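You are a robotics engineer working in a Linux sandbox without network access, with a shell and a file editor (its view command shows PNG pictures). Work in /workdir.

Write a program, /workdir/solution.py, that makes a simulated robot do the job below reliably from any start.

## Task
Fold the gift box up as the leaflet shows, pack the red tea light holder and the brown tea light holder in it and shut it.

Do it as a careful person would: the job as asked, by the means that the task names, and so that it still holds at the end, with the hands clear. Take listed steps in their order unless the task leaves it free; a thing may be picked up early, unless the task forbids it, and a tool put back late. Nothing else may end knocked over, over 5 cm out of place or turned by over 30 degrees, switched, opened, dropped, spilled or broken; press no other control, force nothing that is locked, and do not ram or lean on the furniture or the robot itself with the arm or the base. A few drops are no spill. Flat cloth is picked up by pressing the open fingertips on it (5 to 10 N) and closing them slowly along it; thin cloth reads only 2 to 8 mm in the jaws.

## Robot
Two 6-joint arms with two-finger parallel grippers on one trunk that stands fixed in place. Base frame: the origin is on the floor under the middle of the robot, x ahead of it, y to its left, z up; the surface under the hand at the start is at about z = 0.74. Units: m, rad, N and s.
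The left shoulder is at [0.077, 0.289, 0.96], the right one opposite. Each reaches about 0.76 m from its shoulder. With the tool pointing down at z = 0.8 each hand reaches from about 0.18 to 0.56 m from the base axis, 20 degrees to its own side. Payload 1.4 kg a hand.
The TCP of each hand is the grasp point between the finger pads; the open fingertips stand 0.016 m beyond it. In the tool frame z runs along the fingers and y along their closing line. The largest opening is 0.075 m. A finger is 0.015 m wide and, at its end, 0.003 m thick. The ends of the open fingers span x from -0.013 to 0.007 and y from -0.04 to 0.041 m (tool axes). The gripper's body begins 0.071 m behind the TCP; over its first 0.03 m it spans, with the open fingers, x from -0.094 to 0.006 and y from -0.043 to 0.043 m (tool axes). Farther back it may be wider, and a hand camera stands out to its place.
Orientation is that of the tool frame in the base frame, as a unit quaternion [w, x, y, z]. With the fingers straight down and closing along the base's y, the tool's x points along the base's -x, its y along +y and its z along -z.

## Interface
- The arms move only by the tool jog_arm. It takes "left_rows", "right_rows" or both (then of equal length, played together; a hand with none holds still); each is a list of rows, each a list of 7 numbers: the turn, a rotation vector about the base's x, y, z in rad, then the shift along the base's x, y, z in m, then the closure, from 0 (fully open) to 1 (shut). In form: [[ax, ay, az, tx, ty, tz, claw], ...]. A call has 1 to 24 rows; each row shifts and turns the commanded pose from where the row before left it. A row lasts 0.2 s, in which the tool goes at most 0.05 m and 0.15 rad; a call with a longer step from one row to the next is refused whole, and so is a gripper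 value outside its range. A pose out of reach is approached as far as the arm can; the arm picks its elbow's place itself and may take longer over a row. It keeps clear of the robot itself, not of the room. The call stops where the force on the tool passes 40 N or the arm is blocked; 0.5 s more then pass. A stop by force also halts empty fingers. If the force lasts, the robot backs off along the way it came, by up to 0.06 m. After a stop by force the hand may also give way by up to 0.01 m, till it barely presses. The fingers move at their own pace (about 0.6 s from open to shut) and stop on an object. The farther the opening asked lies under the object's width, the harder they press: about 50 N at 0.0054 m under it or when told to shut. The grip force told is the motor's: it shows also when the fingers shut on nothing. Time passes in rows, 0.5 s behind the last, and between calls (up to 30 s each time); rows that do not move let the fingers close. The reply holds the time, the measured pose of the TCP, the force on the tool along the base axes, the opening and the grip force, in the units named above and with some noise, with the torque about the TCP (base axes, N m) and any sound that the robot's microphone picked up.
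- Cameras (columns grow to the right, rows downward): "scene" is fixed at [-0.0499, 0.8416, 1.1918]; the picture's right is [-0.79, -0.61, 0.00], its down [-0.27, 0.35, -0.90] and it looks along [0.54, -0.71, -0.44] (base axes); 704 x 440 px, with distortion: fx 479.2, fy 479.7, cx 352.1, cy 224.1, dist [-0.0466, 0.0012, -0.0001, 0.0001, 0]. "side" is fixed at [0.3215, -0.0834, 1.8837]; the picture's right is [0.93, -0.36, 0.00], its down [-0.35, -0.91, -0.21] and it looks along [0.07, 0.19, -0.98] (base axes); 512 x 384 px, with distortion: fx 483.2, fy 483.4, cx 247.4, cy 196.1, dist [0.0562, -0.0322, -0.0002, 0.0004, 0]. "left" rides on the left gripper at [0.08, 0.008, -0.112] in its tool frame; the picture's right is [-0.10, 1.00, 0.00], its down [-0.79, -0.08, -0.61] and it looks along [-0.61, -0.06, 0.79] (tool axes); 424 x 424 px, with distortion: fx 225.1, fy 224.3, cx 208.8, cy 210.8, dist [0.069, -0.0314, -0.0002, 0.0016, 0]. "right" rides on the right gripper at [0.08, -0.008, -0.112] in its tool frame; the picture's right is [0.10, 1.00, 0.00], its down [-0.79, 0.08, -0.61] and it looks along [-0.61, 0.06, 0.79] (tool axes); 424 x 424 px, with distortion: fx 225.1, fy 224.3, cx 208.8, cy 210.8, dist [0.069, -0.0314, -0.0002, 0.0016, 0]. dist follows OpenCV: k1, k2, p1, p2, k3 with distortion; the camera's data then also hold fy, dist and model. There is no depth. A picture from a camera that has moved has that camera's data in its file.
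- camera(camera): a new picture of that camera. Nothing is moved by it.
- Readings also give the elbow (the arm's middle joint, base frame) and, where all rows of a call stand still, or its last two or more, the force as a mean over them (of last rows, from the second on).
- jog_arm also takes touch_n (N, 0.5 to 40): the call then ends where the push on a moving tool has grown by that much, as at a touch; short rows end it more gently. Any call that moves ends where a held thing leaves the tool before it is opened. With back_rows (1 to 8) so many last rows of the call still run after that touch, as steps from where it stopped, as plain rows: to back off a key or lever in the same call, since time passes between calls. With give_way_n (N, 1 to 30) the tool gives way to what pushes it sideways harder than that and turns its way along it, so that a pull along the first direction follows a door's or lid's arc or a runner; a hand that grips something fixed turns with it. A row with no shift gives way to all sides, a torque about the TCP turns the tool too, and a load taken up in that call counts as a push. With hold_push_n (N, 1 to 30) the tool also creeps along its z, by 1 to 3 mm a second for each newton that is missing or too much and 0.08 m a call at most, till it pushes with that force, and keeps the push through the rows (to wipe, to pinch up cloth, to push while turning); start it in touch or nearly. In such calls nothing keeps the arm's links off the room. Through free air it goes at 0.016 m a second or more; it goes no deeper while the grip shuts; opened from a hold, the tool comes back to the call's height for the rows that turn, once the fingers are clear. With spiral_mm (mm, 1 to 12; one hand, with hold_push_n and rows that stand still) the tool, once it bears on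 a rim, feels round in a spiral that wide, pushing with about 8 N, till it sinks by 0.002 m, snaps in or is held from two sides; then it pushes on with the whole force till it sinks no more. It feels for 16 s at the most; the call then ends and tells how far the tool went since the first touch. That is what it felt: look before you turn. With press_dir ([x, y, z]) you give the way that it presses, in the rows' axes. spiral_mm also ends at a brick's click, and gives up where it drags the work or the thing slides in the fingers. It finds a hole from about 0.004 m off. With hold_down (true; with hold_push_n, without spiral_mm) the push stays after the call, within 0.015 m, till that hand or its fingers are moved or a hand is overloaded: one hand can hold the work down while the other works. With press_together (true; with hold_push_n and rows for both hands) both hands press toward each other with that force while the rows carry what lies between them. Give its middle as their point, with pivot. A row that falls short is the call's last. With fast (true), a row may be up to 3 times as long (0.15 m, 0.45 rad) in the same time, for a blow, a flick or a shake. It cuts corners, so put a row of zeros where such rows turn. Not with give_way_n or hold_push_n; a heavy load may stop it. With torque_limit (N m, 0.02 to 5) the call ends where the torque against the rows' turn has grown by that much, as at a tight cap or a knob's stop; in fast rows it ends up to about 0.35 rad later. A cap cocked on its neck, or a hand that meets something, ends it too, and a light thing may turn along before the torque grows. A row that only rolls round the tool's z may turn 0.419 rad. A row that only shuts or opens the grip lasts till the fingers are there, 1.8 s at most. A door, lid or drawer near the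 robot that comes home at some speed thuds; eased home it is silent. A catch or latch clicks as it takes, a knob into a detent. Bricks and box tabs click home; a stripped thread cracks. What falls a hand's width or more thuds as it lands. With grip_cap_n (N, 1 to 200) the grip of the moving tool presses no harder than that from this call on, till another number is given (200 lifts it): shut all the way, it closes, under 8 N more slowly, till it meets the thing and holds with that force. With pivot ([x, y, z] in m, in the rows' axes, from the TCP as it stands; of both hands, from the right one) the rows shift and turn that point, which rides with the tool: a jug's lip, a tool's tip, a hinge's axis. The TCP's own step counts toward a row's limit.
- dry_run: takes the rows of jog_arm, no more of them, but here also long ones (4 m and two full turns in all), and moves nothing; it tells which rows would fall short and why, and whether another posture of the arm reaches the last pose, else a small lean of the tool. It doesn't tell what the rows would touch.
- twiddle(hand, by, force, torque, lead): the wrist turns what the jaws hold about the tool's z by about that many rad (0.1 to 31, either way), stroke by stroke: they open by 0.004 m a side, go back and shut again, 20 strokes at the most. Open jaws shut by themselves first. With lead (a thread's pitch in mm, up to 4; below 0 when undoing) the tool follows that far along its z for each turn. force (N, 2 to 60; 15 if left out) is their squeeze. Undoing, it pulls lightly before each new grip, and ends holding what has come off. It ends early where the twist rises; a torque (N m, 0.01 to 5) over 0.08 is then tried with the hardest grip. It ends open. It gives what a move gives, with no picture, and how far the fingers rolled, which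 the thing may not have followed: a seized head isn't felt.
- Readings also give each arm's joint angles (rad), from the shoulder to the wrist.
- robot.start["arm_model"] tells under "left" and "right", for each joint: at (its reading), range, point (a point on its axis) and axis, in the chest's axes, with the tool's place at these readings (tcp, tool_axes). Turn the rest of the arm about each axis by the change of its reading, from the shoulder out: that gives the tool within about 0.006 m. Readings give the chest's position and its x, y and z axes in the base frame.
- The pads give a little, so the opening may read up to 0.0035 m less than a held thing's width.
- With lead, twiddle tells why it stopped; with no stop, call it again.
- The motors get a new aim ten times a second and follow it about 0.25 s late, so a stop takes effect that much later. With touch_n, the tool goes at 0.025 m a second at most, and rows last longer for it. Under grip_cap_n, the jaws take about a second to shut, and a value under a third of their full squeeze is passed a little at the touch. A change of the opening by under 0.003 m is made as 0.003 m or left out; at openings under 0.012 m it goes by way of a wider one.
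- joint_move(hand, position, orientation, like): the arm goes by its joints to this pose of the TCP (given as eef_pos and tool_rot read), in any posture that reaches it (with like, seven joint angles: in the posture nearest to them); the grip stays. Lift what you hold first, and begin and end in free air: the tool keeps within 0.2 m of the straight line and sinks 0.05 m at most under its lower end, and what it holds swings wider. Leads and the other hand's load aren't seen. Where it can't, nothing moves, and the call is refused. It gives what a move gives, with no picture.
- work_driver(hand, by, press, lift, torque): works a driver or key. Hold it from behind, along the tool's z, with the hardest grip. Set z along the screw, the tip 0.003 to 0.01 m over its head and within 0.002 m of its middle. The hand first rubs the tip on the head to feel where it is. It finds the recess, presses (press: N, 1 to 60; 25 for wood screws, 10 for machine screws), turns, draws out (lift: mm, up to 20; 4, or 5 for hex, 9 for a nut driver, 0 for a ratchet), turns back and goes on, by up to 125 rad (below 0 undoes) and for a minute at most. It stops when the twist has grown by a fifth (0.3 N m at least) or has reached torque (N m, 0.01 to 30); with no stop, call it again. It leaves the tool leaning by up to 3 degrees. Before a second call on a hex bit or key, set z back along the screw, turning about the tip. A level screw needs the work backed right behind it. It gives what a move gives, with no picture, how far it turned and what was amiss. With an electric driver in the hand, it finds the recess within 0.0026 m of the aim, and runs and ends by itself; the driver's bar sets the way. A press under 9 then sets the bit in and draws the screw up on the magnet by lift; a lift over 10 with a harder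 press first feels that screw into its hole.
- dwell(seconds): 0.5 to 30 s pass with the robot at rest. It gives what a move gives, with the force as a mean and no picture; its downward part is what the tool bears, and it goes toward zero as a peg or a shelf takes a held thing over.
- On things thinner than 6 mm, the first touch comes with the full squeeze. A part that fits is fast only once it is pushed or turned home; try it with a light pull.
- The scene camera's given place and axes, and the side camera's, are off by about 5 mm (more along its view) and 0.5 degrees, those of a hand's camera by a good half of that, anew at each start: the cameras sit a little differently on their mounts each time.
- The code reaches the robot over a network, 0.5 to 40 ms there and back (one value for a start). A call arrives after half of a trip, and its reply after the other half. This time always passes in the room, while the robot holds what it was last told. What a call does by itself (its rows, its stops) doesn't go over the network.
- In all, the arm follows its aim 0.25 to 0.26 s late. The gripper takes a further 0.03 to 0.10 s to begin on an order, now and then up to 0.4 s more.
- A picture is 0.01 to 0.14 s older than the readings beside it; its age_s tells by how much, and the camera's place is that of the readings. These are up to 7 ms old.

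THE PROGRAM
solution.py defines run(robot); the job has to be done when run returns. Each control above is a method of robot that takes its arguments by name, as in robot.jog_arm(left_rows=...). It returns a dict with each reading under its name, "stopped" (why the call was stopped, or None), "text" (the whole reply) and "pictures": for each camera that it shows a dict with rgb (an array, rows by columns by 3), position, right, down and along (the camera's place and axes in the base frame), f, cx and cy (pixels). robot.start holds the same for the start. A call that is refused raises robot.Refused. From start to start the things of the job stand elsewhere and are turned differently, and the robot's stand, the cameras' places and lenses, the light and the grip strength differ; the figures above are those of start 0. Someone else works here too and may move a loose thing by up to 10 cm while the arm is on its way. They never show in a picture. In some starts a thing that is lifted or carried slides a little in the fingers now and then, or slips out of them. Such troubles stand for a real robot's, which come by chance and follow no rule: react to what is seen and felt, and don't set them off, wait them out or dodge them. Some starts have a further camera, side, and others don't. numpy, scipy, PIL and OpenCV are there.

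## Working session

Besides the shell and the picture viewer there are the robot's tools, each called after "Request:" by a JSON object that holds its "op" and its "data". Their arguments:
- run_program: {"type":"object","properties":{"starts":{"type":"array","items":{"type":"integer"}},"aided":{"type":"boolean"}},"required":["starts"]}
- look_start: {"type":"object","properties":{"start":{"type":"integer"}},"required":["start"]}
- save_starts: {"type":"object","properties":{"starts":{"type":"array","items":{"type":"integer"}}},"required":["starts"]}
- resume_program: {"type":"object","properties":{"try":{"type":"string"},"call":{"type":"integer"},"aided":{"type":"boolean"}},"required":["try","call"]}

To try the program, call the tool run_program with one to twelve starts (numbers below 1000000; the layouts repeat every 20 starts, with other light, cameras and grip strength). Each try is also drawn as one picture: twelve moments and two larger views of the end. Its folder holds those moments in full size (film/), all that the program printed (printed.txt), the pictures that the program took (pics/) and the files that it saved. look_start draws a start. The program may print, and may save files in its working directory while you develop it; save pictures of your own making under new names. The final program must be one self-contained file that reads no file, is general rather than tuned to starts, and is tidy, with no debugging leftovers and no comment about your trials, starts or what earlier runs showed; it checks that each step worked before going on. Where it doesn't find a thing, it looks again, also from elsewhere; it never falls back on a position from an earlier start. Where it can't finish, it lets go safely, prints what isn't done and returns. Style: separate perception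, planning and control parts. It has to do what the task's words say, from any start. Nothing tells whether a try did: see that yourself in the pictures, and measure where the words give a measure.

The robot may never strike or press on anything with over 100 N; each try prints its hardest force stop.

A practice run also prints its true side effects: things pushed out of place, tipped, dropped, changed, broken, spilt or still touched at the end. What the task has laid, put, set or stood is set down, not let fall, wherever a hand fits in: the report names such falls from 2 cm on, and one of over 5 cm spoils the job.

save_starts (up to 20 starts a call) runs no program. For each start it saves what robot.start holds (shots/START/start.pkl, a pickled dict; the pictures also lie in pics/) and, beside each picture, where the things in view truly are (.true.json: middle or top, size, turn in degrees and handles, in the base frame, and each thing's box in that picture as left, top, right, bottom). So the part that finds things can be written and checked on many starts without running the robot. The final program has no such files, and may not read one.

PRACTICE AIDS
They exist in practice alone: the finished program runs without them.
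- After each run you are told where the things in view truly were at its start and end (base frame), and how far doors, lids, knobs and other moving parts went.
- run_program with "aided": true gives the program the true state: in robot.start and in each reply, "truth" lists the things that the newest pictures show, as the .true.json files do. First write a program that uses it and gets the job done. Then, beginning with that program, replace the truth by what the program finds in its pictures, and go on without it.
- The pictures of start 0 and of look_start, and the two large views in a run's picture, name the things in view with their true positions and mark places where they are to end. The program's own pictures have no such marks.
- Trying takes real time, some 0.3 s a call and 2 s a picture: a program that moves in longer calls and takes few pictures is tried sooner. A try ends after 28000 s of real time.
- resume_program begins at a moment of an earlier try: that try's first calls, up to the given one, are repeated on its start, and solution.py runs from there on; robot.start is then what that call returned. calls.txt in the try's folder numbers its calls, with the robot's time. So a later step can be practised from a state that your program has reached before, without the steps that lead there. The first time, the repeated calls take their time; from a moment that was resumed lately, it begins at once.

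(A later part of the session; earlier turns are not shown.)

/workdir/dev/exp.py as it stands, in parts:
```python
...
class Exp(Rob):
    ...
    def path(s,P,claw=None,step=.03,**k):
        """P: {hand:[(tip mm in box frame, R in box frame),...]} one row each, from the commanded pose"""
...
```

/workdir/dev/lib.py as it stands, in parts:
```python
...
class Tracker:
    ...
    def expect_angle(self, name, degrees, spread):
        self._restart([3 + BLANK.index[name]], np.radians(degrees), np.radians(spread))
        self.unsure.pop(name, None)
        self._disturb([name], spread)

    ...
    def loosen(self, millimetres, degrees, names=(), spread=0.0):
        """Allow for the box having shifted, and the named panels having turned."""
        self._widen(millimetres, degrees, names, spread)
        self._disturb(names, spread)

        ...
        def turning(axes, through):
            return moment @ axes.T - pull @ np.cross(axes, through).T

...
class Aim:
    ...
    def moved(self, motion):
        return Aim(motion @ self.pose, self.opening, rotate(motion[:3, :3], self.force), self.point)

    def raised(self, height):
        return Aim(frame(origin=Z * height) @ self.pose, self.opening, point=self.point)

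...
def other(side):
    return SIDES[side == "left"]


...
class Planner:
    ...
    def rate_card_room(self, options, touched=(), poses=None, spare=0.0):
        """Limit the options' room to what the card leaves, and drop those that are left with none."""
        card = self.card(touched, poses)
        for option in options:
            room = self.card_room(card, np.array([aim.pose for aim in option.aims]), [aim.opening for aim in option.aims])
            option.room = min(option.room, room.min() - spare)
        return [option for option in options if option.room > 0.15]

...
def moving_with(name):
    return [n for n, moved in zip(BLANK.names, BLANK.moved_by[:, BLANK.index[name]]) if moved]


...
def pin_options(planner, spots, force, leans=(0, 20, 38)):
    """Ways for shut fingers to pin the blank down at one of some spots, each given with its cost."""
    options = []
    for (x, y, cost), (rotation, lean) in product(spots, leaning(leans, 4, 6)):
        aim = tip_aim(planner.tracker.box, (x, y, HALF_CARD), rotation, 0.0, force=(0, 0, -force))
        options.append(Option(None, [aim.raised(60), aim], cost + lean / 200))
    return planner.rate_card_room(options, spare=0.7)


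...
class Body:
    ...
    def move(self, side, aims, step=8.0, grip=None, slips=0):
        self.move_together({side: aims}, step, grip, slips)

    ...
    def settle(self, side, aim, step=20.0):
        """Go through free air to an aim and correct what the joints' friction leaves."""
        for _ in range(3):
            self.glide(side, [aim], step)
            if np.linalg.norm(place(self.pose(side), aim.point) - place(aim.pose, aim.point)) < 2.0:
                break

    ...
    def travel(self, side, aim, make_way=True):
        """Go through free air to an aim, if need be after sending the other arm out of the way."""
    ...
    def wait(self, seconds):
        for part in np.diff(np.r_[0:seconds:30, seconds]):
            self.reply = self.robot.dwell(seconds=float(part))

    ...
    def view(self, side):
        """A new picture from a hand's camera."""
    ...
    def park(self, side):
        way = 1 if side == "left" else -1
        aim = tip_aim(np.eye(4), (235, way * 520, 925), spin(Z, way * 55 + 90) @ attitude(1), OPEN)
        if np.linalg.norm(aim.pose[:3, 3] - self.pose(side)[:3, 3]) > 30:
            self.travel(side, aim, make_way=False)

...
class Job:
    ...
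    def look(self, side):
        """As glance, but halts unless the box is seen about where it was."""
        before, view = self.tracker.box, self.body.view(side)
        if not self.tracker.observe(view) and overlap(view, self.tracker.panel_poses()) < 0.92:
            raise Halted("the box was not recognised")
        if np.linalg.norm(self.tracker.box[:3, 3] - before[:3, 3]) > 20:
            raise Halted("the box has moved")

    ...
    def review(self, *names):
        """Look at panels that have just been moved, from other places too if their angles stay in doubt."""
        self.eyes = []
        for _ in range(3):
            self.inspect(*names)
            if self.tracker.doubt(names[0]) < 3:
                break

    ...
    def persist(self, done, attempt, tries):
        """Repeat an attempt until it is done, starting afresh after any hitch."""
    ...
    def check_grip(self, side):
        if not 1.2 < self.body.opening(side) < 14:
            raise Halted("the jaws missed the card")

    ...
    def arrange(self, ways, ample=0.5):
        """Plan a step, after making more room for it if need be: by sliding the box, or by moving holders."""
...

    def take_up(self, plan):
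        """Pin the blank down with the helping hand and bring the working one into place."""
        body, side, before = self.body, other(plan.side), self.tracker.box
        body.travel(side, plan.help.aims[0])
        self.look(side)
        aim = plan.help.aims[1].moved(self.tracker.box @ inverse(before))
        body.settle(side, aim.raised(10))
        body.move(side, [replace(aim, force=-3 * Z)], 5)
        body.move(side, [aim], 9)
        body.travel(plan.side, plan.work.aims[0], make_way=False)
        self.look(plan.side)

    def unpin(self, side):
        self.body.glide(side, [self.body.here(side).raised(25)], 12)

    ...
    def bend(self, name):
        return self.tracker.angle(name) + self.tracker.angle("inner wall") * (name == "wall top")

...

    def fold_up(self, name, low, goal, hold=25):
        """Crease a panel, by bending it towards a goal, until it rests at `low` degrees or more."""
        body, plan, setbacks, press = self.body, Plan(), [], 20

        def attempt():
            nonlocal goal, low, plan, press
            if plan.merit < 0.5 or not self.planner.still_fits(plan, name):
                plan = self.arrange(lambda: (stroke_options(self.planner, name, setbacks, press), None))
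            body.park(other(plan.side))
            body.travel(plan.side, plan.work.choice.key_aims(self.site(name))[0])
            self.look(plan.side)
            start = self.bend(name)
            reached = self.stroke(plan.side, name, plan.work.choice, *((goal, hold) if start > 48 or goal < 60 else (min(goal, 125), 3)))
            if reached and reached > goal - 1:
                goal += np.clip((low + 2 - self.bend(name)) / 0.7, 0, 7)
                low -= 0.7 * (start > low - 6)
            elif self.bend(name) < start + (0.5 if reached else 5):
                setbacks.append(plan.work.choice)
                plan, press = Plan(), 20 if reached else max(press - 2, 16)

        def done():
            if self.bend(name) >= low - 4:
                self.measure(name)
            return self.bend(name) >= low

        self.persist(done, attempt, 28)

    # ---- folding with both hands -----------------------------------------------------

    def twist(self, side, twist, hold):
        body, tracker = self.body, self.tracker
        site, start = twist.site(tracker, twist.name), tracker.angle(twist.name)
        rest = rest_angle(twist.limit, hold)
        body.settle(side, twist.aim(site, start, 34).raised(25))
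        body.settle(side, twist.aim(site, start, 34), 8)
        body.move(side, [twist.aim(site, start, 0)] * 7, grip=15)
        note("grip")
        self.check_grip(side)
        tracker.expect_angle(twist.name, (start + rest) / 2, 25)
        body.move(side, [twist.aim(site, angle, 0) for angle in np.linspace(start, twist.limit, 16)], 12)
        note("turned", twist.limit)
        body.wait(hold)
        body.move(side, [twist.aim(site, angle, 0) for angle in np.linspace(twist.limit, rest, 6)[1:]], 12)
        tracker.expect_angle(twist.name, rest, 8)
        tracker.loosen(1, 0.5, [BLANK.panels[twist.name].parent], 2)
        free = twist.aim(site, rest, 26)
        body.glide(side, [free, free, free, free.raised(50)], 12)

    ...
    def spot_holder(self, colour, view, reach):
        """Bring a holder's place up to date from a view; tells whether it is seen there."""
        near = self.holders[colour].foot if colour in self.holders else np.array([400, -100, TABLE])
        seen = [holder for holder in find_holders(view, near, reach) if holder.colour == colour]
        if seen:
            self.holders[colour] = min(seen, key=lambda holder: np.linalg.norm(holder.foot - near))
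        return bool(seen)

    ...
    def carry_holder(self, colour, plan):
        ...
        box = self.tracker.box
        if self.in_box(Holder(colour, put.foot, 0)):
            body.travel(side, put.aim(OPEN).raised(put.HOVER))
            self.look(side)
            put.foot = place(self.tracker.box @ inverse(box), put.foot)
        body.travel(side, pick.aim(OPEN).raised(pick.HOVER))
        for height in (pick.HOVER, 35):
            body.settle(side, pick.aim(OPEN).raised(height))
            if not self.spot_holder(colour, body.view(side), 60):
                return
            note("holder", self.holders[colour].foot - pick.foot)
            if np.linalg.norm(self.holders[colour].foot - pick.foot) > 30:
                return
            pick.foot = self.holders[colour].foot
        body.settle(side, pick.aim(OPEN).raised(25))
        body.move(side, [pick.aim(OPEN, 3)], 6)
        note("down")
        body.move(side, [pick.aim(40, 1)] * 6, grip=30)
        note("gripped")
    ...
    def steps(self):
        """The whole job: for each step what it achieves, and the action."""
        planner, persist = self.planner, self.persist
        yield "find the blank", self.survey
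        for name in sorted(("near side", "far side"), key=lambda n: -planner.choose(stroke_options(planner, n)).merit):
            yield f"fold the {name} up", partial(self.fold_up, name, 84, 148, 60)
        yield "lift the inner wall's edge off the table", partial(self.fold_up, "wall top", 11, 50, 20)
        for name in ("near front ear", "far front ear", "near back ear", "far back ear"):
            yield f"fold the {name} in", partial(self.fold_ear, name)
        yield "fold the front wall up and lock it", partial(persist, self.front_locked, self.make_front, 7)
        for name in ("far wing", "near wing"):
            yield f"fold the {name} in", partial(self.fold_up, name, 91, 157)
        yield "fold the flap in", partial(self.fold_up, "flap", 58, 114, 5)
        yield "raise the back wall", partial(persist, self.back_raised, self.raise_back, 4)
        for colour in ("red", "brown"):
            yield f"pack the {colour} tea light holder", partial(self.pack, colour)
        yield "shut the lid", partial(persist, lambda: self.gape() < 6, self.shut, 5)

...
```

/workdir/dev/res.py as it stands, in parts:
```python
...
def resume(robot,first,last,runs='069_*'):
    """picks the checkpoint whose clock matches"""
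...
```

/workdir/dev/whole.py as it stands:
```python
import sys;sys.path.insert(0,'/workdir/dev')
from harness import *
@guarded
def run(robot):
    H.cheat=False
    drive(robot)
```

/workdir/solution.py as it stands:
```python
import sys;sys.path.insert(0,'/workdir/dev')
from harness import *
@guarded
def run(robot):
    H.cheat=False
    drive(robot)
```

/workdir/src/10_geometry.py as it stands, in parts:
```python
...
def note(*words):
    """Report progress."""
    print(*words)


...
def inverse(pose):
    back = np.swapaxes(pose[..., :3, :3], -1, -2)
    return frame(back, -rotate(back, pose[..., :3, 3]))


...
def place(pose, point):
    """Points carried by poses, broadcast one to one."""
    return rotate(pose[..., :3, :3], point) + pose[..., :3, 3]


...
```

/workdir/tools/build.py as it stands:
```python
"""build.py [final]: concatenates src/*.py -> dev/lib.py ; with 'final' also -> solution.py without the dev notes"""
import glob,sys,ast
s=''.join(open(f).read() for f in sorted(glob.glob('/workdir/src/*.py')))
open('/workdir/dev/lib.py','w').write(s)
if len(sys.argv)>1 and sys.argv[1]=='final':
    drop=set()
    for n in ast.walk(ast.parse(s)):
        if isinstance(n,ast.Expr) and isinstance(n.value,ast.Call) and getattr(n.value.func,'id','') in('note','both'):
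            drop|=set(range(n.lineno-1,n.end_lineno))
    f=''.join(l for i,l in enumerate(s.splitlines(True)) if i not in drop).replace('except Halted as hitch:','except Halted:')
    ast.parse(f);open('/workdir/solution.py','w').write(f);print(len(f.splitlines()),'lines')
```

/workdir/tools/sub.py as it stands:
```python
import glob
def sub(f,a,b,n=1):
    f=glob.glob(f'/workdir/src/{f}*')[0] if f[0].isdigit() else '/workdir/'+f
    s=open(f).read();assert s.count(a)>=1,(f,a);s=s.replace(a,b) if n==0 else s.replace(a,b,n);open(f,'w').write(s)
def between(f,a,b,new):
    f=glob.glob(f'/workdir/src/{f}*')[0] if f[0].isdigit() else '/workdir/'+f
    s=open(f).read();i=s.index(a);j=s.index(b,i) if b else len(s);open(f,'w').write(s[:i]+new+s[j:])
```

```bash
cd /workdir && for r in 097_start86 097_start99 095_start51 095_start53 096_start63 095_start47 096_start62 095_start74 097_start82; do echo == $r; sed -n '/MARK S2 /,/MARK T /p' runs/$r/out.txt | python3 -c "
import sys,re
for l in sys.stdin:
    g=lambda k:(re.findall(r' '+k+r'(-?\d+)',l) or ['-'])[0]
    if ' look ' in l: print('   ',*re.findall(r'[TI]=\S+',l),end='')
    elif ' top ' in l or 'grip ' in l or 'HALT' in l or 'MARK T' in l: print('\n ',l.split('|')[0][:30],'T',g('T'),'I',g('I'),end='')
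print()"; done; sed -n '/^class Stroke/,/^def pin_options/p' src/50_planning.py
```

```text
== 097_start86
         
  267 grip 8.7 63.5  T - I -
  268 top 40.4 52.3  T 23 I 16    T=12~(8)    T=10(8)   
  284 grip 15.0 67.0  T 8 I 3
  285 top 50.0 56.1  T 40 I 20    T=22~(20) I=0(7)    T=25(20) I=0(7)
  293 === MARK T t 795 LF-12 L86 T 20 I 7
== 097_start99
   
  204 grip 12.5 63.3  T - I -
  205 top 42.9 55.2  T 26 I 15    T=10~(10)    T=11(10)   
  221 grip 17.2 63.2  T 10 I 2
  222 top 50.0 57.8  T 40 I 16    T=20~(20)    T=21(20)
  230 === MARK T t 743 L88 LB-12 T 20 I 3
== 095_start51
   
  234 grip 9.1 64.8  T - I -
  235 top 33.9 53.3  T 20 I 15    T=4~(6)    T=6(6)
  249 grip 9.4 64.1  T 6 I 2
  250 top 40.7 52.5  T 25 I 17    T=11~(10) I=-0(5)    T=12(10) I=0(5)
  258 === MARK T t 828 LB-6 L85  T 10 I 5
== 095_start53
   
  307 grip 13.5 68.0  T - I -
  308 top 43.5 55.9  T 3 I 4    T=4~(3) I=0(4)    T=5(3)
  321 grip 12.1 64.7  T 3 I 4
  322 top 47.8 53.9  T 21 I 33    T=18~(6) I=1(17)    T=18(6) I=1(17)
  330 === MARK T t 962 R87 RF-13 T 6 I 17
== 096_start63
   
  240 grip 13.2 66.3  T - I -
  241 top 43.3 55.7  T 25 I 19    T=-1~(2)    T=-1(2)
  255 grip 13.7 64.0  T - I -
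  256 top 42.7 56.2  T 24 I 20    T=-3~(1)    T=-2(1)
  270 grip 14.6 70.6  T - I -
  271 top 42.6 57.0  T 24 I 20    T=-3~(1)    T=-1(1)    T=-2(3)    T=-2(3)
  298 grip 12.7 63.7  T - I -
  299 top 41.0 55.6  T 24 I 19    T=-4~(2)    T=-2(2)
  315 grip 6.0 62.0  T 7 I 5
  316 HALT stopped in row 16 (le T 8 I 6    T=12~(8) I=1(6)    T=12(8) I=1(6)
  324 === MARK T t 1064 LB-2 L85 T 8 I 6
== 095_start47
   
  305 grip 13.8 65.1  T - I -
  306 top 43.7 56.1  T 28 I 16    T=11~(11)    T=12(11)
  314 === MARK T t 986 I3 T11 RB T 11 I 3
== 096_start62
   
  291 grip 10.6 66.0  T - I -
  292 top 41.7 53.7  T 25 I 17    T=12~(9)    T=13(9)
  300 === MARK T t 900 R87 RB-10 T 9 I 4
== 095_start74
   
  257 grip 10.8 62.9  T - I -
  258 top 41.8 53.9  T 24 I 17    T=13~(9)    T=11(9) I=0(4)
  266 === MARK T t 766 LF-8 L85  T 9 I 4
== 097_start82
   
  274 grip 11.5 65.5  T - I -
  275 HALT stopped in row 10 (le T 2 I 6    T=10~(2) I=1(6)    T=9(2) I=1(6)    T=9(2) I=1(6)
  291 grip 14.3 65.5  T 3 I 7
  292 HALT stopped in row 11 (le T 4 I 16    T=13~(4) I=0(16)    T=17(4) I=1(16)
  299 === MARK T t 892 R88 RB-19 T 4 I 16
class Stroke:
    """One hand folds a panel: the inner finger pins its parent down while the outer one swings it up.

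    Points are in the crease's frame.  The hand rolls about the inner fingertip, which stands
    `inset` inside the crease.  A low panel is dragged up by friction on its edge; a steep one
    is pushed over by closing the jaws.
    """

    length: float
    flip: int
    pitch: float
    along: float
    roll: float
    press: float
    grip: float

    STEEP = 35.0

    def inset(self, angle):
        return min(67 - polar(self.length, angle)[0], 46.0)

    def gap(self, inset, roll, angle):
        """The opening at which the outer finger holds the panel at this angle."""
        face = np.linspace((0, 0), polar(self.length, angle), 97) + polar(HALF_CARD, angle - 90) + (inset, -HALF_CARD)
        return np.where(face @ polar(1, roll + 90) >= -3.0 * (angle < 90), face @ polar(1, roll), -np.inf).max()

    def first_roll(self, start):
        return -3.0 if start < 8 else 0.0

    def course(self, inset, start, goal):
        """Pairs of the hand's roll and the panel's angle, from its start towards a goal."""
        first = self.first_roll(start)
        if start > self.STEEP:
            angles = np.linspace(start, goal, 2 + int((goal - start) / 8))[1:]
            rolls = np.minimum(np.maximum(angles - 82, np.minimum((angles - start) / 3, 8)), self.roll)
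            return [(roll, angle) for roll, angle in zip(rolls, angles) if self.gap(inset, roll, angle) > 12]
        rolls = np.linspace(first, self.roll - 6 * (start < 8), 9)[1:]
        height = (polar(self.length, start) + (inset, -HALF_CARD)) @ polar(1, first + 90)
        lifts = height - np.array([inset, -HALF_CARD]) @ polar(1, rolls + 90)
        return list(zip(rolls, np.minimum(rolls + np.degrees(np.arcsin(np.minimum(lifts / self.length, 1))), goal)))

    def aim(self, site, inset, roll, opening, press=0.0, push=0.0, squeeze=0.0):
        return tip_aim(site, (-inset, self.along, HALF_CARD), attitude(self.flip, roll, self.pitch),
                       opening, -self.flip, (-push, 0, -press), squeeze)

    def key_aims(self, site, all_the_way=True):
        first = self.inset(0)
        late = [self.aim(site, 45, self.roll, opening, self.press, 3) for opening in (60, 25) if all_the_way]
        return [self.aim(site, first - 10, -3, OPEN).raised(65), self.aim(site, first, -3, OPEN, self.press, 3),
                self.aim(site, first, self.roll, 55, self.press, 3), *late]


# For each kind of panel: its length, the grip that drags it up, and places along its crease.  The grip on
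# the wall top is light, as a hard one would buckle the next crease instead.
STROKES = {"side": (47.9, 13, (0, -25, 25, -50, 50)), "wing": (39.7, 13, (0, -15, 15)),
           "flap": (39.3, 13, (0, -30, 30)), "wall top": (52.0, 9, (0, -15, 15))}


def moving_with(name):
    return [n for n, moved in zip(BLANK.names, BLANK.moved_by[:, BLANK.index[name]]) if moved]


def stroke_options(planner, name, setbacks=(), press=20.0):
    """Ways to stroke a panel; those that have met with setbacks count for less."""
    length, grip, places = next(value for key, value in STROKES.items() if name.endswith(key))
    site = BLANK.crease_frame(planner.tracker.panel_poses(), name)
    options = []
    for flip, pitch, along, roll in product((1, -1), (0, -12, 12, -24, 24, -34, 34), places, (38, 32, 24)):
        stroke = Stroke(length, flip, pitch, along, roll, press, grip)
        cost = abs(pitch) / 100 + abs(along) / 400 + (38 - roll) / 30
        cost += sum(0.07 + 0.07 * (failed.pitch == pitch) for failed in setbacks if failed.flip == flip)
        options.append(Option(stroke, stroke.key_aims(site, name != "wall top"), cost))
    return planner.rate_card_room(options, moving_with(name) + ["near front ear", "far front ear"] * (name != "wall top"))


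def pin_options(planner, spots, force, leans=(0, 20, 38)):
```

```bash
cd /workdir && PYTHONPATH=tools python3 - <<'E'
from sub import *
sub('70',"""            if not self.spot_holder(colour, body.view(side), 60):
                return
""","""            if not self.spot_holder(colour, body.view(side), 110) and height == pick.HOVER:
                return
""")
sub('70',"def fold_up(self, name, low, goal, hold=25):","def fold_up(self, name, low, goal, hold=25, step=7):")
sub('70',"/ 0.7, 0, 7)","/ 0.7, 0, step)")
sub('70',"""    # ---- folding with both hands""","""    def press_top(self):
        \"\"\"Press the wall top flat for a while, so that it comes to rest lower.\"\"\"
        body, spots = self.body, [(x, -140, abs(x) / 500) for x in (-40, 0, 40)]
        plan = self.arrange(lambda: (pin_options(self.planner, spots, 23, touched=moving_with("wall top")), None))
        body.park(other(plan.side))
        self.pin(plan.side, plan.work)
        note("flat")
        body.wait(25)
        self.unpin(plan.side)
        self.tracker.loosen(1, 0.5, ["wall top"], 8)
        self.review("wall top")

    def open_gap(self):
        \"\"\"Bend the wall top enough for a finger to get under the inner wall, yet so little that the ears pass over it.\"\"\"
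        self.fold_up("wall top", 9.5, 41, 20, 2)
        with suppress(Unfinished):
            self.persist(lambda: self.bend("wall top") < 18, self.press_top, 1)

    # ---- folding with both hands""")
sub('70',"""partial(self.fold_up, "wall top", 11, 50, 20)""","self.open_gap")
between('70',"    def take_up(self, plan):","    def unpin","""    def pin(self, side, option):
        \"\"\"Press the blank onto the table with one hand's shut fingers.\"\"\"
        body, before = self.body, self.tracker.box
        body.travel(side, option.aims[0])
        self.look(side)
        aim = option.aims[1].moved(self.tracker.box @ inverse(before))
        body.settle(side, aim.raised(10))
        body.move(side, [replace(aim, force=-3 * Z)], 5)
        body.move(side, [aim], 9)

    def take_up(self, plan):
        \"\"\"Pin the blank down with the helping hand and bring the working one into place.\"\"\"
        self.pin(other(plan.side), plan.help)
        self.body.travel(plan.side, plan.work.aims[0], make_way=False)
        self.look(plan.side)

""")
sub('50',"def pin_options(planner, spots, force, leans=(0, 20, 38)):","def pin_options(planner, spots, force, leans=(0, 20, 38), touched=()):")
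sub('50',"return planner.rate_card_room(options, spare=0.7)","return planner.rate_card_room(options, touched, spare=0.7)")
sub('70',"""        tracker.expect_angle(twist.name, (start + rest) / 2, 25)
        body.move(side, [twist.aim(site, angle, 0) for angle in np.linspace(start, twist.limit, 16)], 12)
""","""        turning = [twist.aim(site, angle, 0) for angle in np.linspace(start, twist.limit, 16)]
        tracker.expect_angle(twist.name, start + 10, 25)
        body.move(side, turning[:6], 12)
        note("begun")
        self.check_grip(side)
        tracker.expect_angle(twist.name, (start + rest) / 2, 25)
        body.move(side, turning[6:], 12)
""")
E
python3 tools/build.py; cat dev/res.py
```

```text
import sys,glob;sys.path.insert(0,'/workdir/dev')
from harness import *
def resume(robot,first,last,runs='069_*'):
    """picks the checkpoint whose clock matches"""
    t=robot.start['clock']
    for f in glob.glob(f'/workdir/runs/{runs}/out.txt'):
        for l in open(f):
            w=l.split()
            if '=== MARK' in l and abs(float(w[5])-t)<1.01:
                ck=f.split('/')[3]+f'/ck{w[0]}.pkl'
                j=pickle.load(open('/workdir/runs/'+ck,'rb'))[0]
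                if np.allclose(j.body.reply['left_eef_pos'],robot.start['left_eef_pos'],atol=.003): return drive(robot,ck,first,last) if first else begin(robot,ck)
    raise ValueError('no checkpoint')
```

```bash
cd /workdir && cat > solution.py <<'E'
import sys;sys.path.insert(0,'/workdir/dev')
from res import *
@guarded
def run(robot):
    resume(robot,'T','E2','097_*')
E
```

```text
(no output)
```

Request:
{"op": "resume_program", "data": {"try": "097_start86", "call": 293, "aided": true}}

```text
start 86: the program ran to its end; ended at 1223 s after 188 calls; force stops 1, the hardest at 40 N; side effects: none; picture: runs/098_start86/film.png
truly, at the start (base frame, m): gift box middle [0.379, 0.205, 0.741], turned 19.0 degrees; tea light holder middle [0.348, -0.036, 0.749], turned 4.0 degrees; gift box inside top [0.379, 0.206, 0.743], turned 19.0 degrees; tea light holder middle [0.361, -0.128, 0.749], turned 15.0 degrees; gift box left front ear middle [0.309, 0.068, 0.741], turned to -0.0 degrees (shut 90.0, open 0.0); gift box left side middle [0.274, 0.169, 0.741], turned to 0.0 degrees (shut 90.0, open 0.0); gift box back wall middle [0.346, 0.305, 0.741], turned to -0.0 degrees (shut 90.0, open 0.0); gift box left back ear middle [0.241, 0.269, 0.741], turned to 0.0 degrees (shut 90.0, open 0.0); gift box inner wall middle [0.43, 0.053, 0.741], turned to 0.0 degrees (shut 90.0, open 0.0); gift box wall top middle [0.422, 0.078, 0.741], turned to -0.0 degrees (shut 90.0, open 0.0); gift box front wall middle [0.413, 0.104, 0.741], turned to -0.0 degrees (shut 90.0, open 0.0); gift box right side middle [0.484, 0.24, 0.741], turned to 0.0 degrees (shut 90.0, open 0.0); maple band middle [0.325, -0.243, 0.746], turned -90.0 degrees;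 gift box right back ear middle [0.45, 0.339, 0.741], turned to 0.0 degrees (shut 90.0, open 0.0); gift box lid middle [0.314, 0.4, 0.741], turned to -0.0 degrees (shut 90.0, open 0.0); gift box left lid wing middle [0.217, 0.371, 0.741], turned to 0.0 degrees (shut 90.0, open 0.0)
truly, at the end (base frame, m): gift box middle [0.299, 0.165, 0.742], turned 1.0 degrees; tea light holder middle [0.443, -0.123, 0.749], turned 19.0 degrees; gift box inside top [0.299, 0.167, 0.743], turned 1.0 degrees; tea light holder middle [0.361, -0.128, 0.749], turned 15.0 degrees; gift box right front ear middle [0.358, 0.084, 0.766], turned to 83.1 degrees (shut 90.0, open 0.0); gift box inner wall middle [0.301, 0.006, 0.749], turned to 5.3 degrees (shut 90.0, open 0.0); gift box wall top middle [0.301, 0.032, 0.742], turned to 10.4 degrees (shut 90.0, open 0.0); gift box front wall middle [0.3, 0.06, 0.742], turned to 0.1 degrees (shut 90.0, open 0.0); gift box left front ear middle [0.241, 0.083, 0.767], turned to 82.7 degrees (shut 90.0, open 0.0); gift box right side middle [0.386, 0.166, 0.766], turned to 88.2 degrees (shut 90.0, open 0.0); gift box left side middle [0.211, 0.164, 0.766], turned to 86.8 degrees (shut 90.0, open 0.0); gift box lid flap middle [0.296, 0.468, 0.742], turned to 0.1 degrees (shut 90.0, open 0.0); turned tree middle [0.295, 0.627, 0.765], turned -90.0 degrees; pyramid post middle [0.39, 0.592, 0.8], turned -90.0 degrees; pyramid post middle [0.39, 0.652, 0.8], turned -90.0 degrees; turned tree middle [0.295, 0.687, 0.765], turned -90.0 degrees
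truly, parts that move: gift box left front ear turns from 90 (shut) to 0 (open) degrees: -0 at the start, -25.5 to 138.9 on the way, 82.7 at the end; gift box left side turns from 90 (shut) to 0 (open) degrees: 0 at the start, 0 to 145.2 on the way, 86.8 at the end; gift box back wall turns from 90 (shut) to 0 (open) degrees: -0 at the start, -0.6 to 0.4 on the way, -0 at the end; gift box left back ear turns from 90 (shut) to 0 (open) degrees: 0 at the start, -25.5 to 0.1 on the way, -11.5 at the end; gift box inner wall turns from 90 (shut) to 0 (open) degrees: 0 at the start, 0 to 19.5 on the way, 5.3 at the end; gift box wall top turns from 90 (shut) to 0 (open) degrees: -0 at the start, -0 to 40.1 on the way, 10.4 at the end; gift box front wall turns from 90 (shut) to 0 (open) degrees: -0 at the start, -4.6 to 0.4 on the way, 0.1 at the end; gift box right side turns from 90 (shut) to 0 (open) degrees: 0 at the start, 0 to 147.3 on the way, 88.2 at the end
```

```bash
cd /workdir; grep -v " look " runs/098_start86/out.txt | sed -E 's/np.float64//g; s/\[ +/[/g; s/ +/ /g; s/\.[0-9]*([], )])/\1/g' | cut -c1-175 | head -40
```

```text
293 plan left 1 None None | l [21 -48 130] F[0 0 0] f2 w75 g0 | LF-12 L86 LB-12 I7 T20 R88 RB-15 RF-15
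300 flat | l [-0 -141 2] F[0 0 -23] f23 w0 g0 | LF-12 L86 LB-12 T3 F-5 R88 RB-15 RF-15
305 === MARK T t 841 LF-12 L86 LB-12 I5 T10 R88 RB-15 RF-15 (349, 203, 1, 15, 0)
305 slide left Pinch(name='near side', flip=-1, pitch=0, along=0) [348 197] 0 0 | l [13 -30 121] F[0 0 0] f4 w75 g0 | LF-12 L86 LB-12 I5 T10 R88 RB-15 RF-15
314 plan right 0 Twist(name='near front ear', flip=1, pitch=0, limit=75) [50 49 1] | l [7 -18 133] F[0 0 0] f4 w75 g0 | LF-12 L87 LB-12 I5 T10 R88 RB-15 RF-15
326 grip | r [-96 -118 29 ] F[-1 0 1] f9 w3 g22 | LF-12 L87 LB-12 I5 T10 R88 RB-15 RF-15
327 begun | r [-75 -116 29] F[-1 0 1] f3 w3 g22 | LF16 L88 LB-12 I5 T10 R88 RB-15 RF-15
328 turned 75 | r [-47 -89 30] F[-1 -1 2] f2 w3 g22 | LF74 L88 LB-12 I5 T10 R88 RB-15 RF-15
338 plan right 0 Twist(name='near front ear', flip=-1, pitch=0, limit=105) [4 180 1] | l [-78 -83 148] F[0 0 0] f5 w75 g0 | LF34 L87 LB-12 I5 T10 R88 RB-15 RF-15
350 grip | r [-70 -99 28] F[0 -1 2] f5 w3 g11 | LF35 L88 LB-12 I5 T10 R88? RB-15 RF-15?
351 begun | r [-63 -91 30] F[0 -1 2] f4 w3 g11 | LF58 L88 LB-12 I5 T10 R88? RB-15 RF-15?
352 turned 105 | r [-59 -68 30] F[0 0 1] f7 w3 g11 | LF104 L88 LB-12 I5 T10 R88? RB-15 RF-15?
361 slide left Pinch(name='far side', flip=1, pitch=0, along=0) [312 197] 0 0 | r [-97 -97 137 ] F[0 0 0] f3 w74 g0 | LF51 L87 LB-12 I5 T10 R88 RB-15? RF-15
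372 plan right 0 Twist(name='near front ear', flip=-1, pitch=0, limit=140) [54 180 1] | l [37 -42 128] F[0 0 0] f6 w75 g0 | LF51 L87 LB-12 I5 T10 R88 RB-15 RF-15
384 grip | r [-66 -95 33] F[0 0 0] f9 w2 g52 | LF53 L87 LB-12? I5 T10 R88? RB-15 RF-15
385 begun | r [-60 -82 34 ] F[0 0 0] f7 w3 g17 | LF81 L88 LB-12? I5 T10 R88? RB-15 RF-15
386 turned 140 | r [-69 -56 33] F[0 0 -1] f2 w3 g18 | LF139 L88 LB-12 I5 T10 R88? RB-15 RF-15?
396 === MARK E1 t 1046 LF83 L87 LB-12 I5 T10 R88 RB-15 RF-15 (318, 202, 1, 0, 0)
396 plan right 0 Twist(name='far front ear', flip=1, pitch=-24, limit=105) [-50 184 1] | r [-130 -105 181] F[0 0 0] f5 w75 g0 | LF83 L87 LB-12? I5 T10 R88? RB-15? RF-15?
410 grip | r [97 -118 29] F[0 0 0] f13 w3 g14 | LF83? L87? LB-12 I5 T10 R88 RB-15 RF-15
411 begun | r [68 -115 30] F[1 0 0] f4 w3 g13 | LF83 L87? LB-12 I5 T10 R88 RB-15? RF23
412 turned 105 | r [46 -66 32 ] F[-1 -1 3] f15 w3 g13 | LF83 L87 LB-12 I5 T10 R88 RB-15? RF103
421 carry right 0 Grasp(foot=array([341, -42, 740 ]), yaw=(30), pitch=0) Grasp(foot=array([440, -120, 740]), yaw=(45), pitch=0) | r [52 -128 136] F[0 0 0] f8 w75 g0 | LF83 L87
424 holder [1 6 0 ] | r [27 -243 87] F[0 0 0] f1 w75 g0 | LF83 L87? LB-12? I5 T10 R88? RB-15? RF51
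428 holder [-1 1 0 ] | r [29 -237 43] F[0 0 0] f2 w75 g0 | LF83 L87? LB-12? I5 T10 R88 RB-15? RF51
431 down | r [22 -240 5] F[0 0 -2] f3 w75 g0 | LF83 L87? LB-12? I5 T10 R88? RB-15? RF51
432 gripped | r [24 -237 6 ] F[0 0 0] f1 w56 g30 | LF83 L87? LB-12? I5 T10 R88 RB-15? RF51
439 set | r [123 -322 6] F[0 0 -3] f4 w56 g31 | LF83? L87? LB-12? I5 T10 R88? RB-15? RF51
442 slide left Pinch(name='far side', flip=1, pitch=0, along=0) [294 164] 0 0 | r [123 -359 187 ] F[0 0 0] f6 w75 g0 | LF83? L87? LB-12 I5? T10? R88? RB-15? RF51?
452 plan right 0 Twist(name='far front ear', flip=1, pitch=0, limit=140) [0 184 1] | l [37 -41 128] F[0 0 0] f8 w74 g0 | LF83 L87 LB-12 I5 T10 R88 RB-15 RF51
468 grip | r [55 -100 36 ] F[0 0 0] f13 w2 g52 | LF83 L87? LB-12 I5 T10 R89 RB-15? RF52
469 begun | r [48 -83 35] F[0 0 -1] f8 w2 g18 | LF83 L87? LB-12 I5 T10 R89 RB-15? RF81
470 turned 140 | r [62 -46 34] F[0 1 -2] f6 w2 g17 | LF83 L87? LB-12 I5? T10 R89 RB-15 RF139
480 === MARK E2 t 1222 LF83 L87 LB-12 I5 T10 R88 RB-15 RF83 (299, 165, 1, 1, 0)
wall 172 MB 359 clock 1222 n 481
```

```bash
cd /workdir && cp dev/whole.py solution.py
```

```text
(no output)
```

Request:
{"op": "run_program", "data": {"starts": [61,66,67,71,73,79,80,83,88,93,94,112], "aided": true}}

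```text
start 61: the program ran to its end; ended at 2351 s after 885 calls; force stops 0; side effects: none; picture: runs/099_start61/film.png
truly, at the start (base frame, m): gift box middle [0.297, 0.16, 0.741], turned 23.0 degrees; tea light holder middle [0.224, -0.11, 0.749], turned -166.0 degrees; gift box inside top [0.297, 0.161, 0.743], turned 23.0 degrees; tea light holder middle [0.432, -0.137, 0.749], turned 95.0 degrees; gift box leaflet middle [0.527, 0.167, 0.887], turned -91.0 degrees; gift box right side middle [0.399, 0.203, 0.741], turned to 0.0 degrees (shut 90.0, open 0.0); gift box back wall middle [0.256, 0.257, 0.741], turned to -0.0 degrees (shut 90.0, open 0.0); gift box right back ear middle [0.358, 0.299, 0.741], turned to 0.0 degrees (shut 90.0, open 0.0); mill collar middle [0.255, -0.388, 0.748], turned -90.0 degrees; mill knob middle [0.355, -0.388, 0.75], turned -90.0 degrees; mill foot middle [0.405, -0.508, 0.827], turned -90.0 degrees; gift box front wall middle [0.338, 0.062, 0.741], turned to -0.0 degrees (shut 90.0, open 0.0); mill head middle [0.335, -0.293, 0.759], turned -90.0 degrees; gift box right front ear middle [0.441, 0.104, 0.741], turned to -0.0 degrees (shut 90.0, open 0.0); gift box left side middle [0.195, 0.116, 0.741], turned to 0.0 degrees (shut 90.0, open 0.0); gift box left back ear middle [0.154, 0.213, 0.741], turned to 0.0 degrees (shut 90.0, open 0.0)
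truly, at the end (base frame, m): gift box middle [0.34, 0.003, 0.741], turned 1.0 degrees; tea light holder middle [0.303, 0.007, 0.752], turned -92.0 degrees; gift box inside top [0.34, 0.004, 0.743], turned 1.0 degrees; tea light holder middle [0.38, 0.002, 0.752], turned -86.0 degrees; gift box lid middle [0.34, 0.008, 0.788], turned to 90.8 degrees (shut 90.0, open 0.0); gift box wall top middle [0.341, -0.076, 0.79], turned to 89.0 degrees (shut 90.0, open 0.0); gift box lid flap middle [0.341, -0.069, 0.767], turned to 89.4 degrees (shut 90.0, open 0.0); gift box inner wall middle [0.341, -0.072, 0.766], turned to 90.1 degrees (shut 90.0, open 0.0); gift box front wall middle [0.341, -0.079, 0.766], turned to 89.4 degrees (shut 90.0, open 0.0); gift box right lid wing middle [0.419, 0.006, 0.77], turned to 97.8 degrees (shut 90.0, open 0.0); gift box right front ear middle [0.399, -0.075, 0.766], turned to 89.6 degrees (shut 90.0, open 0.0); gift box right side middle [0.427, 0.004, 0.766], turned to 89.2 degrees (shut 90.0, open 0.0); gift box left front ear middle [0.284, -0.077, 0.766], turned to 89.6 degrees (shut 90.0, open 0.0); gift box left lid wing middle [0.259, 0.004, 0.77], turned to 93.5 degrees (shut 90.0, open 0.0); pyramid post middle [0.29, 0.542, 0.8], turned -90.0 degrees; gift box left side middle [0.253, 0.001, 0.766], turned to 89.2 degrees (shut 90.0, open 0.0)
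truly, parts that move: gift box right side turns from 90 (shut) to 0 (open) degrees: 0 at the start, 0 to 147.3 on the way, 89.2 at the end; gift box back wall turns from 90 (shut) to 0 (open) degrees: -0 at the start, -0.6 to 90.5 on the way, 90.1 at the end; gift box right back ear turns from 90 (shut) to 0 (open) degrees: 0 at the start, -30.9 to 139.4 on the way, 89.6 at the end; gift box front wall turns from 90 (shut) to 0 (open) degrees: -0 at the start, -0.2 to 90.8 on the way, 89.4 at the end; gift box right front ear turns from 90 (shut) to 0 (open) degrees: -0 at the start, -31 to 139.4 on the way, 89.6 at the end; gift box left side turns from 90 (shut) to 0 (open) degrees: 0 at the start, 0 to 145.1 on the way, 89.2 at the end; gift box left back ear turns from 90 (shut) to 0 (open) degrees: 0 at the start, -25.1 to 139.1 on the way, 89.6 at the end; gift box lid turns from 90 (shut) to 0 (open) degrees: -0 at the start, -0.3 to 90.8 on the way, 90.8 at the end

start 66: the program ran to its end; ended at 2122 s after 833 calls; force stops 0; side effects: none; picture: runs/099_start66/film.png
truly, at the start (base frame, m): gift box middle [0.379, 0.205, 0.741], turned 19.0 degrees; tea light holder middle [0.348, -0.036, 0.749], turned 4.0 degrees; gift box inside top [0.379, 0.206, 0.743], turned 19.0 degrees; tea light holder middle [0.361, -0.128, 0.749], turned 15.0 degrees; mill collar middle [0.355, -0.338, 0.748], turned -90.0 degrees; mill foot middle [0.505, -0.458, 0.827], turned -90.0 degrees; mill knob middle [0.455, -0.338, 0.75], turned -90.0 degrees; gift box left back ear middle [0.241, 0.269, 0.741], turned to 0.0 degrees (shut 90.0, open 0.0); gift box back wall middle [0.346, 0.305, 0.741], turned to -0.0 degrees (shut 90.0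, open 0.0); gift box left side middle [0.274, 0.169, 0.741], turned to 0.0 degrees (shut 90.0, open 0.0); pepper mill leaflet middle [0.633, -0.458, 0.887], turned -90.0 degrees; gift box left lid wing middle [0.217, 0.371, 0.741], turned to 0.0 degrees (shut 90.0, open 0.0); gift box lid middle [0.314, 0.4, 0.741], turned to -0.0 degrees (shut 90.0, open 0.0); mill head middle [0.435, -0.243, 0.759], turned -90.0 degrees; maple band middle [0.325, -0.243, 0.746], turned -90.0 degrees; gift box right back ear middle [0.45, 0.339, 0.741], turned to 0.0 degrees (shut 90.0, open 0.0)
truly, at the end (base frame, m): gift box middle [0.408, 0.063, 0.741], turned 1.0 degrees; tea light holder middle [0.366, 0.064, 0.752], turned 34.0 degrees; gift box inside top [0.407, 0.065, 0.743], turned 1.0 degrees; tea light holder middle [0.433, 0.052, 0.752], turned 14.0 degrees; gift box lid middle [0.407, 0.071, 0.789], turned to 93.0 degrees (shut 90.0, open 0.0); gift box left lid wing middle [0.328, 0.066, 0.77], turned to 96.6 degrees (shut 90.0, open 0.0); gift box left back ear middle [0.346, 0.141, 0.766], turned to 89.4 degrees (shut 90.0, open 0.0); gift box left side middle [0.321, 0.062, 0.766], turned to 89.5 degrees (shut 90.0, open 0.0); gift box back wall middle [0.406, 0.146, 0.766], turned to 87.4 degrees (shut 90.0, open 0.0); gift box wall top middle [0.409, -0.015, 0.789], turned to 92.8 degrees (shut 90.0, open 0.0); gift box lid flap middle [0.409, -0.007, 0.769], turned to 86.6 degrees (shut 90.0, open 0.0); gift box inner wall middle [0.409, -0.011, 0.766], turned to 86.3 degrees (shut 90.0, open 0.0); gift box left front ear middle [0.352, -0.016, 0.766], turned to 89.6 degrees (shut 90.0, open 0.0); gift box front wall middle [0.409, -0.018, 0.766], turned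 to 89.4 degrees (shut 90.0, open 0.0); gift box right side middle [0.494, 0.065, 0.766], turned to 89.5 degrees (shut 90.0, open 0.0); gift box right front ear middle [0.467, -0.014, 0.766], turned to 89.6 degrees (shut 90.0, open 0.0)
truly, parts that move: gift box left back ear turns from 90 (shut) to 0 (open) degrees: 0 at the start, -20.2 to 139.4 on the way, 89.4 at the end; gift box back wall turns from 90 (shut) to 0 (open) degrees: -0 at the start, -0.4 to 90.5 on the way, 87.4 at the end; gift box left side turns from 90 (shut) to 0 (open) degrees: 0 at the start, 0 to 143.3 on the way, 89.5 at the end; gift box left lid wing turns from 90 (shut) to 0 (open) degrees: 0 at the start, 0 to 163 on the way, 96.6 at the end; gift box lid turns from 90 (shut) to 0 (open) degrees: -0 at the start, -0.3 to 93 on the way, 93 at the end; gift box right back ear turns from 90 (shut) to 0 (open) degrees: 0 at the start, -40.9 to 139.4 on the way, 89.4 at the end; gift box right side turns from 90 (shut) to 0 (open) degrees: 0 at the start, 0 to 149.6 on the way, 89.5 at the end; gift box left front ear turns from 90 (shut) to 0 (open) degrees: -0 at the start, -20.3 to 139.1 on the way, 89.6 at the end

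start 67: the program ran to its end; ended at 2898 s after 1108 calls; force stops 0; side effects: none; picture: runs/099_start67/film.png
truly, at the start (base frame, m): gift box middle [0.27, 0.169, 0.741], turned 1.0 degrees; tea light holder middle [0.193, -0.068, 0.749], turned -67.0 degrees; gift box inside top [0.27, 0.171, 0.743], turned 1.0 degrees; tea light holder middle [0.313, -0.106, 0.749], turned 39.0 degrees; gift box inner wall middle [0.272, 0.009, 0.741], turned to 0.0 degrees (shut 90.0, open 0.0); gift box wall top middle [0.271, 0.036, 0.741], turned to -0.0 degrees (shut 90.0, open 0.0); gift box front wall middle [0.271, 0.063, 0.741], turned to -0.0 degrees (shut 90.0, open 0.0); gift box left front ear middle [0.16, 0.06, 0.741], turned to -0.0 degrees (shut 90.0, open 0.0); gift box right front ear middle [0.381, 0.063, 0.741], turned to -0.0 degrees (shut 90.0, open 0.0); gift box right side middle [0.38, 0.17, 0.741], turned to 0.0 degrees (shut 90.0, open 0.0); gift box back wall middle [0.269, 0.275, 0.741], turned to -0.0 degrees (shut 90.0, open 0.0); gift box leaflet middle [0.526, 0.208, 0.887], turned -89.0 degrees; gift box right back ear middle [0.379, 0.275, 0.741], turned to 0.0 degrees (shut 90.0, open 0.0); gift box left side middle [0.159, 0.168, 0.741], turned to 0.0 degrees (shut 90.0, open 0.0); mill head middle [0.335, -0.243, 0.759], turned -90.0 degrees; maple band middle [0.225, -0.243, 0.746], turned -90.0 degrees
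truly, at the end (base frame, m): gift box middle [0.345, 0.057, 0.741], turned -1.0 degrees; tea light holder middle [0.301, 0.064, 0.752], turned -23.0 degrees; gift box inside top [0.345, 0.059, 0.743], turned -1.0 degrees; tea light holder middle [0.18, -0.435, 0.749], turned 36.0 degrees; gift box lid flap middle [0.349, 0.27, 0.907], turned to 59.9 degrees (shut 90.0, open 0.0); gift box left lid wing middle [0.267, 0.215, 0.846], turned to 93.8 degrees (shut 90.0, open 0.0); gift box lid middle [0.348, 0.225, 0.831], turned to 4.8 degrees (shut 90.0, open 0.0); gift box right lid wing middle [0.429, 0.212, 0.846], turned to 95.0 degrees (shut 90.0, open 0.0); gift box left back ear middle [0.287, 0.139, 0.766], turned to 85.7 degrees (shut 90.0, open 0.0); mill collar middle [0.255, -0.338, 0.748], turned -90.0 degrees; gift box back wall middle [0.347, 0.157, 0.758], turned to 43.2 degrees (shut 90.0, open 0.0); gift box right back ear middle [0.406, 0.136, 0.766], turned to 87.0 degrees (shut 90.0, open 0.0); gift box wall top middle [0.343, -0.021, 0.789], turned to 91.8 degrees (shut 90.0, open 0.0); gift box left side middle [0.258, 0.059, 0.766], turned to 89.4 degrees (shut 90.0, open 0.0); gift box right side middle [0.432, 0.056, 0.766], turned to 89.6 degrees (shut 90.0, open 0.0); gift box leaflet middle [0.528, 0.209, 0.887], turned -88.0 degrees
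truly, parts that move: gift box inner wall turns from 90 (shut) to 0 (open) degrees: 0 at the start, 0 to 109.1 on the way, 87.4 at the end; gift box wall top turns from 90 (shut) to 0 (open) degrees: -0 at the start, -0.1 to 116.6 on the way, 91.8 at the end; gift box front wall turns from 90 (shut) to 0 (open) degrees: -0 at the start, -0.2 to 91.1 on the way, 89.4 at the end; gift box left front ear turns from 90 (shut) to 0 (open) degrees: -0 at the start, -23.5 to 139.3 on the way, 89.6 at the end; gift box right front ear turns from 90 (shut) to 0 (open) degrees: -0 at the start, -23 to 139.9 on the way, 89.6 at the end; gift box right side turns from 90 (shut) to 0 (open) degrees: 0 at the start, 0 to 146 on the way, 89.6 at the end; gift box back wall turns from 90 (shut) to 0 (open) degrees: -0 at the start, -0.6 to 90.5 on the way, 43.2 at the end; gift box right back ear turns from 90 (shut) to 0 (open) degrees: 0 at the start, -23.4 to 147.4 on the way, 87 at the end

start 71: the program ran to its end; ended at 2283 s after 856 calls; force stops 0; side effects: none; picture: runs/099_start71/film.png
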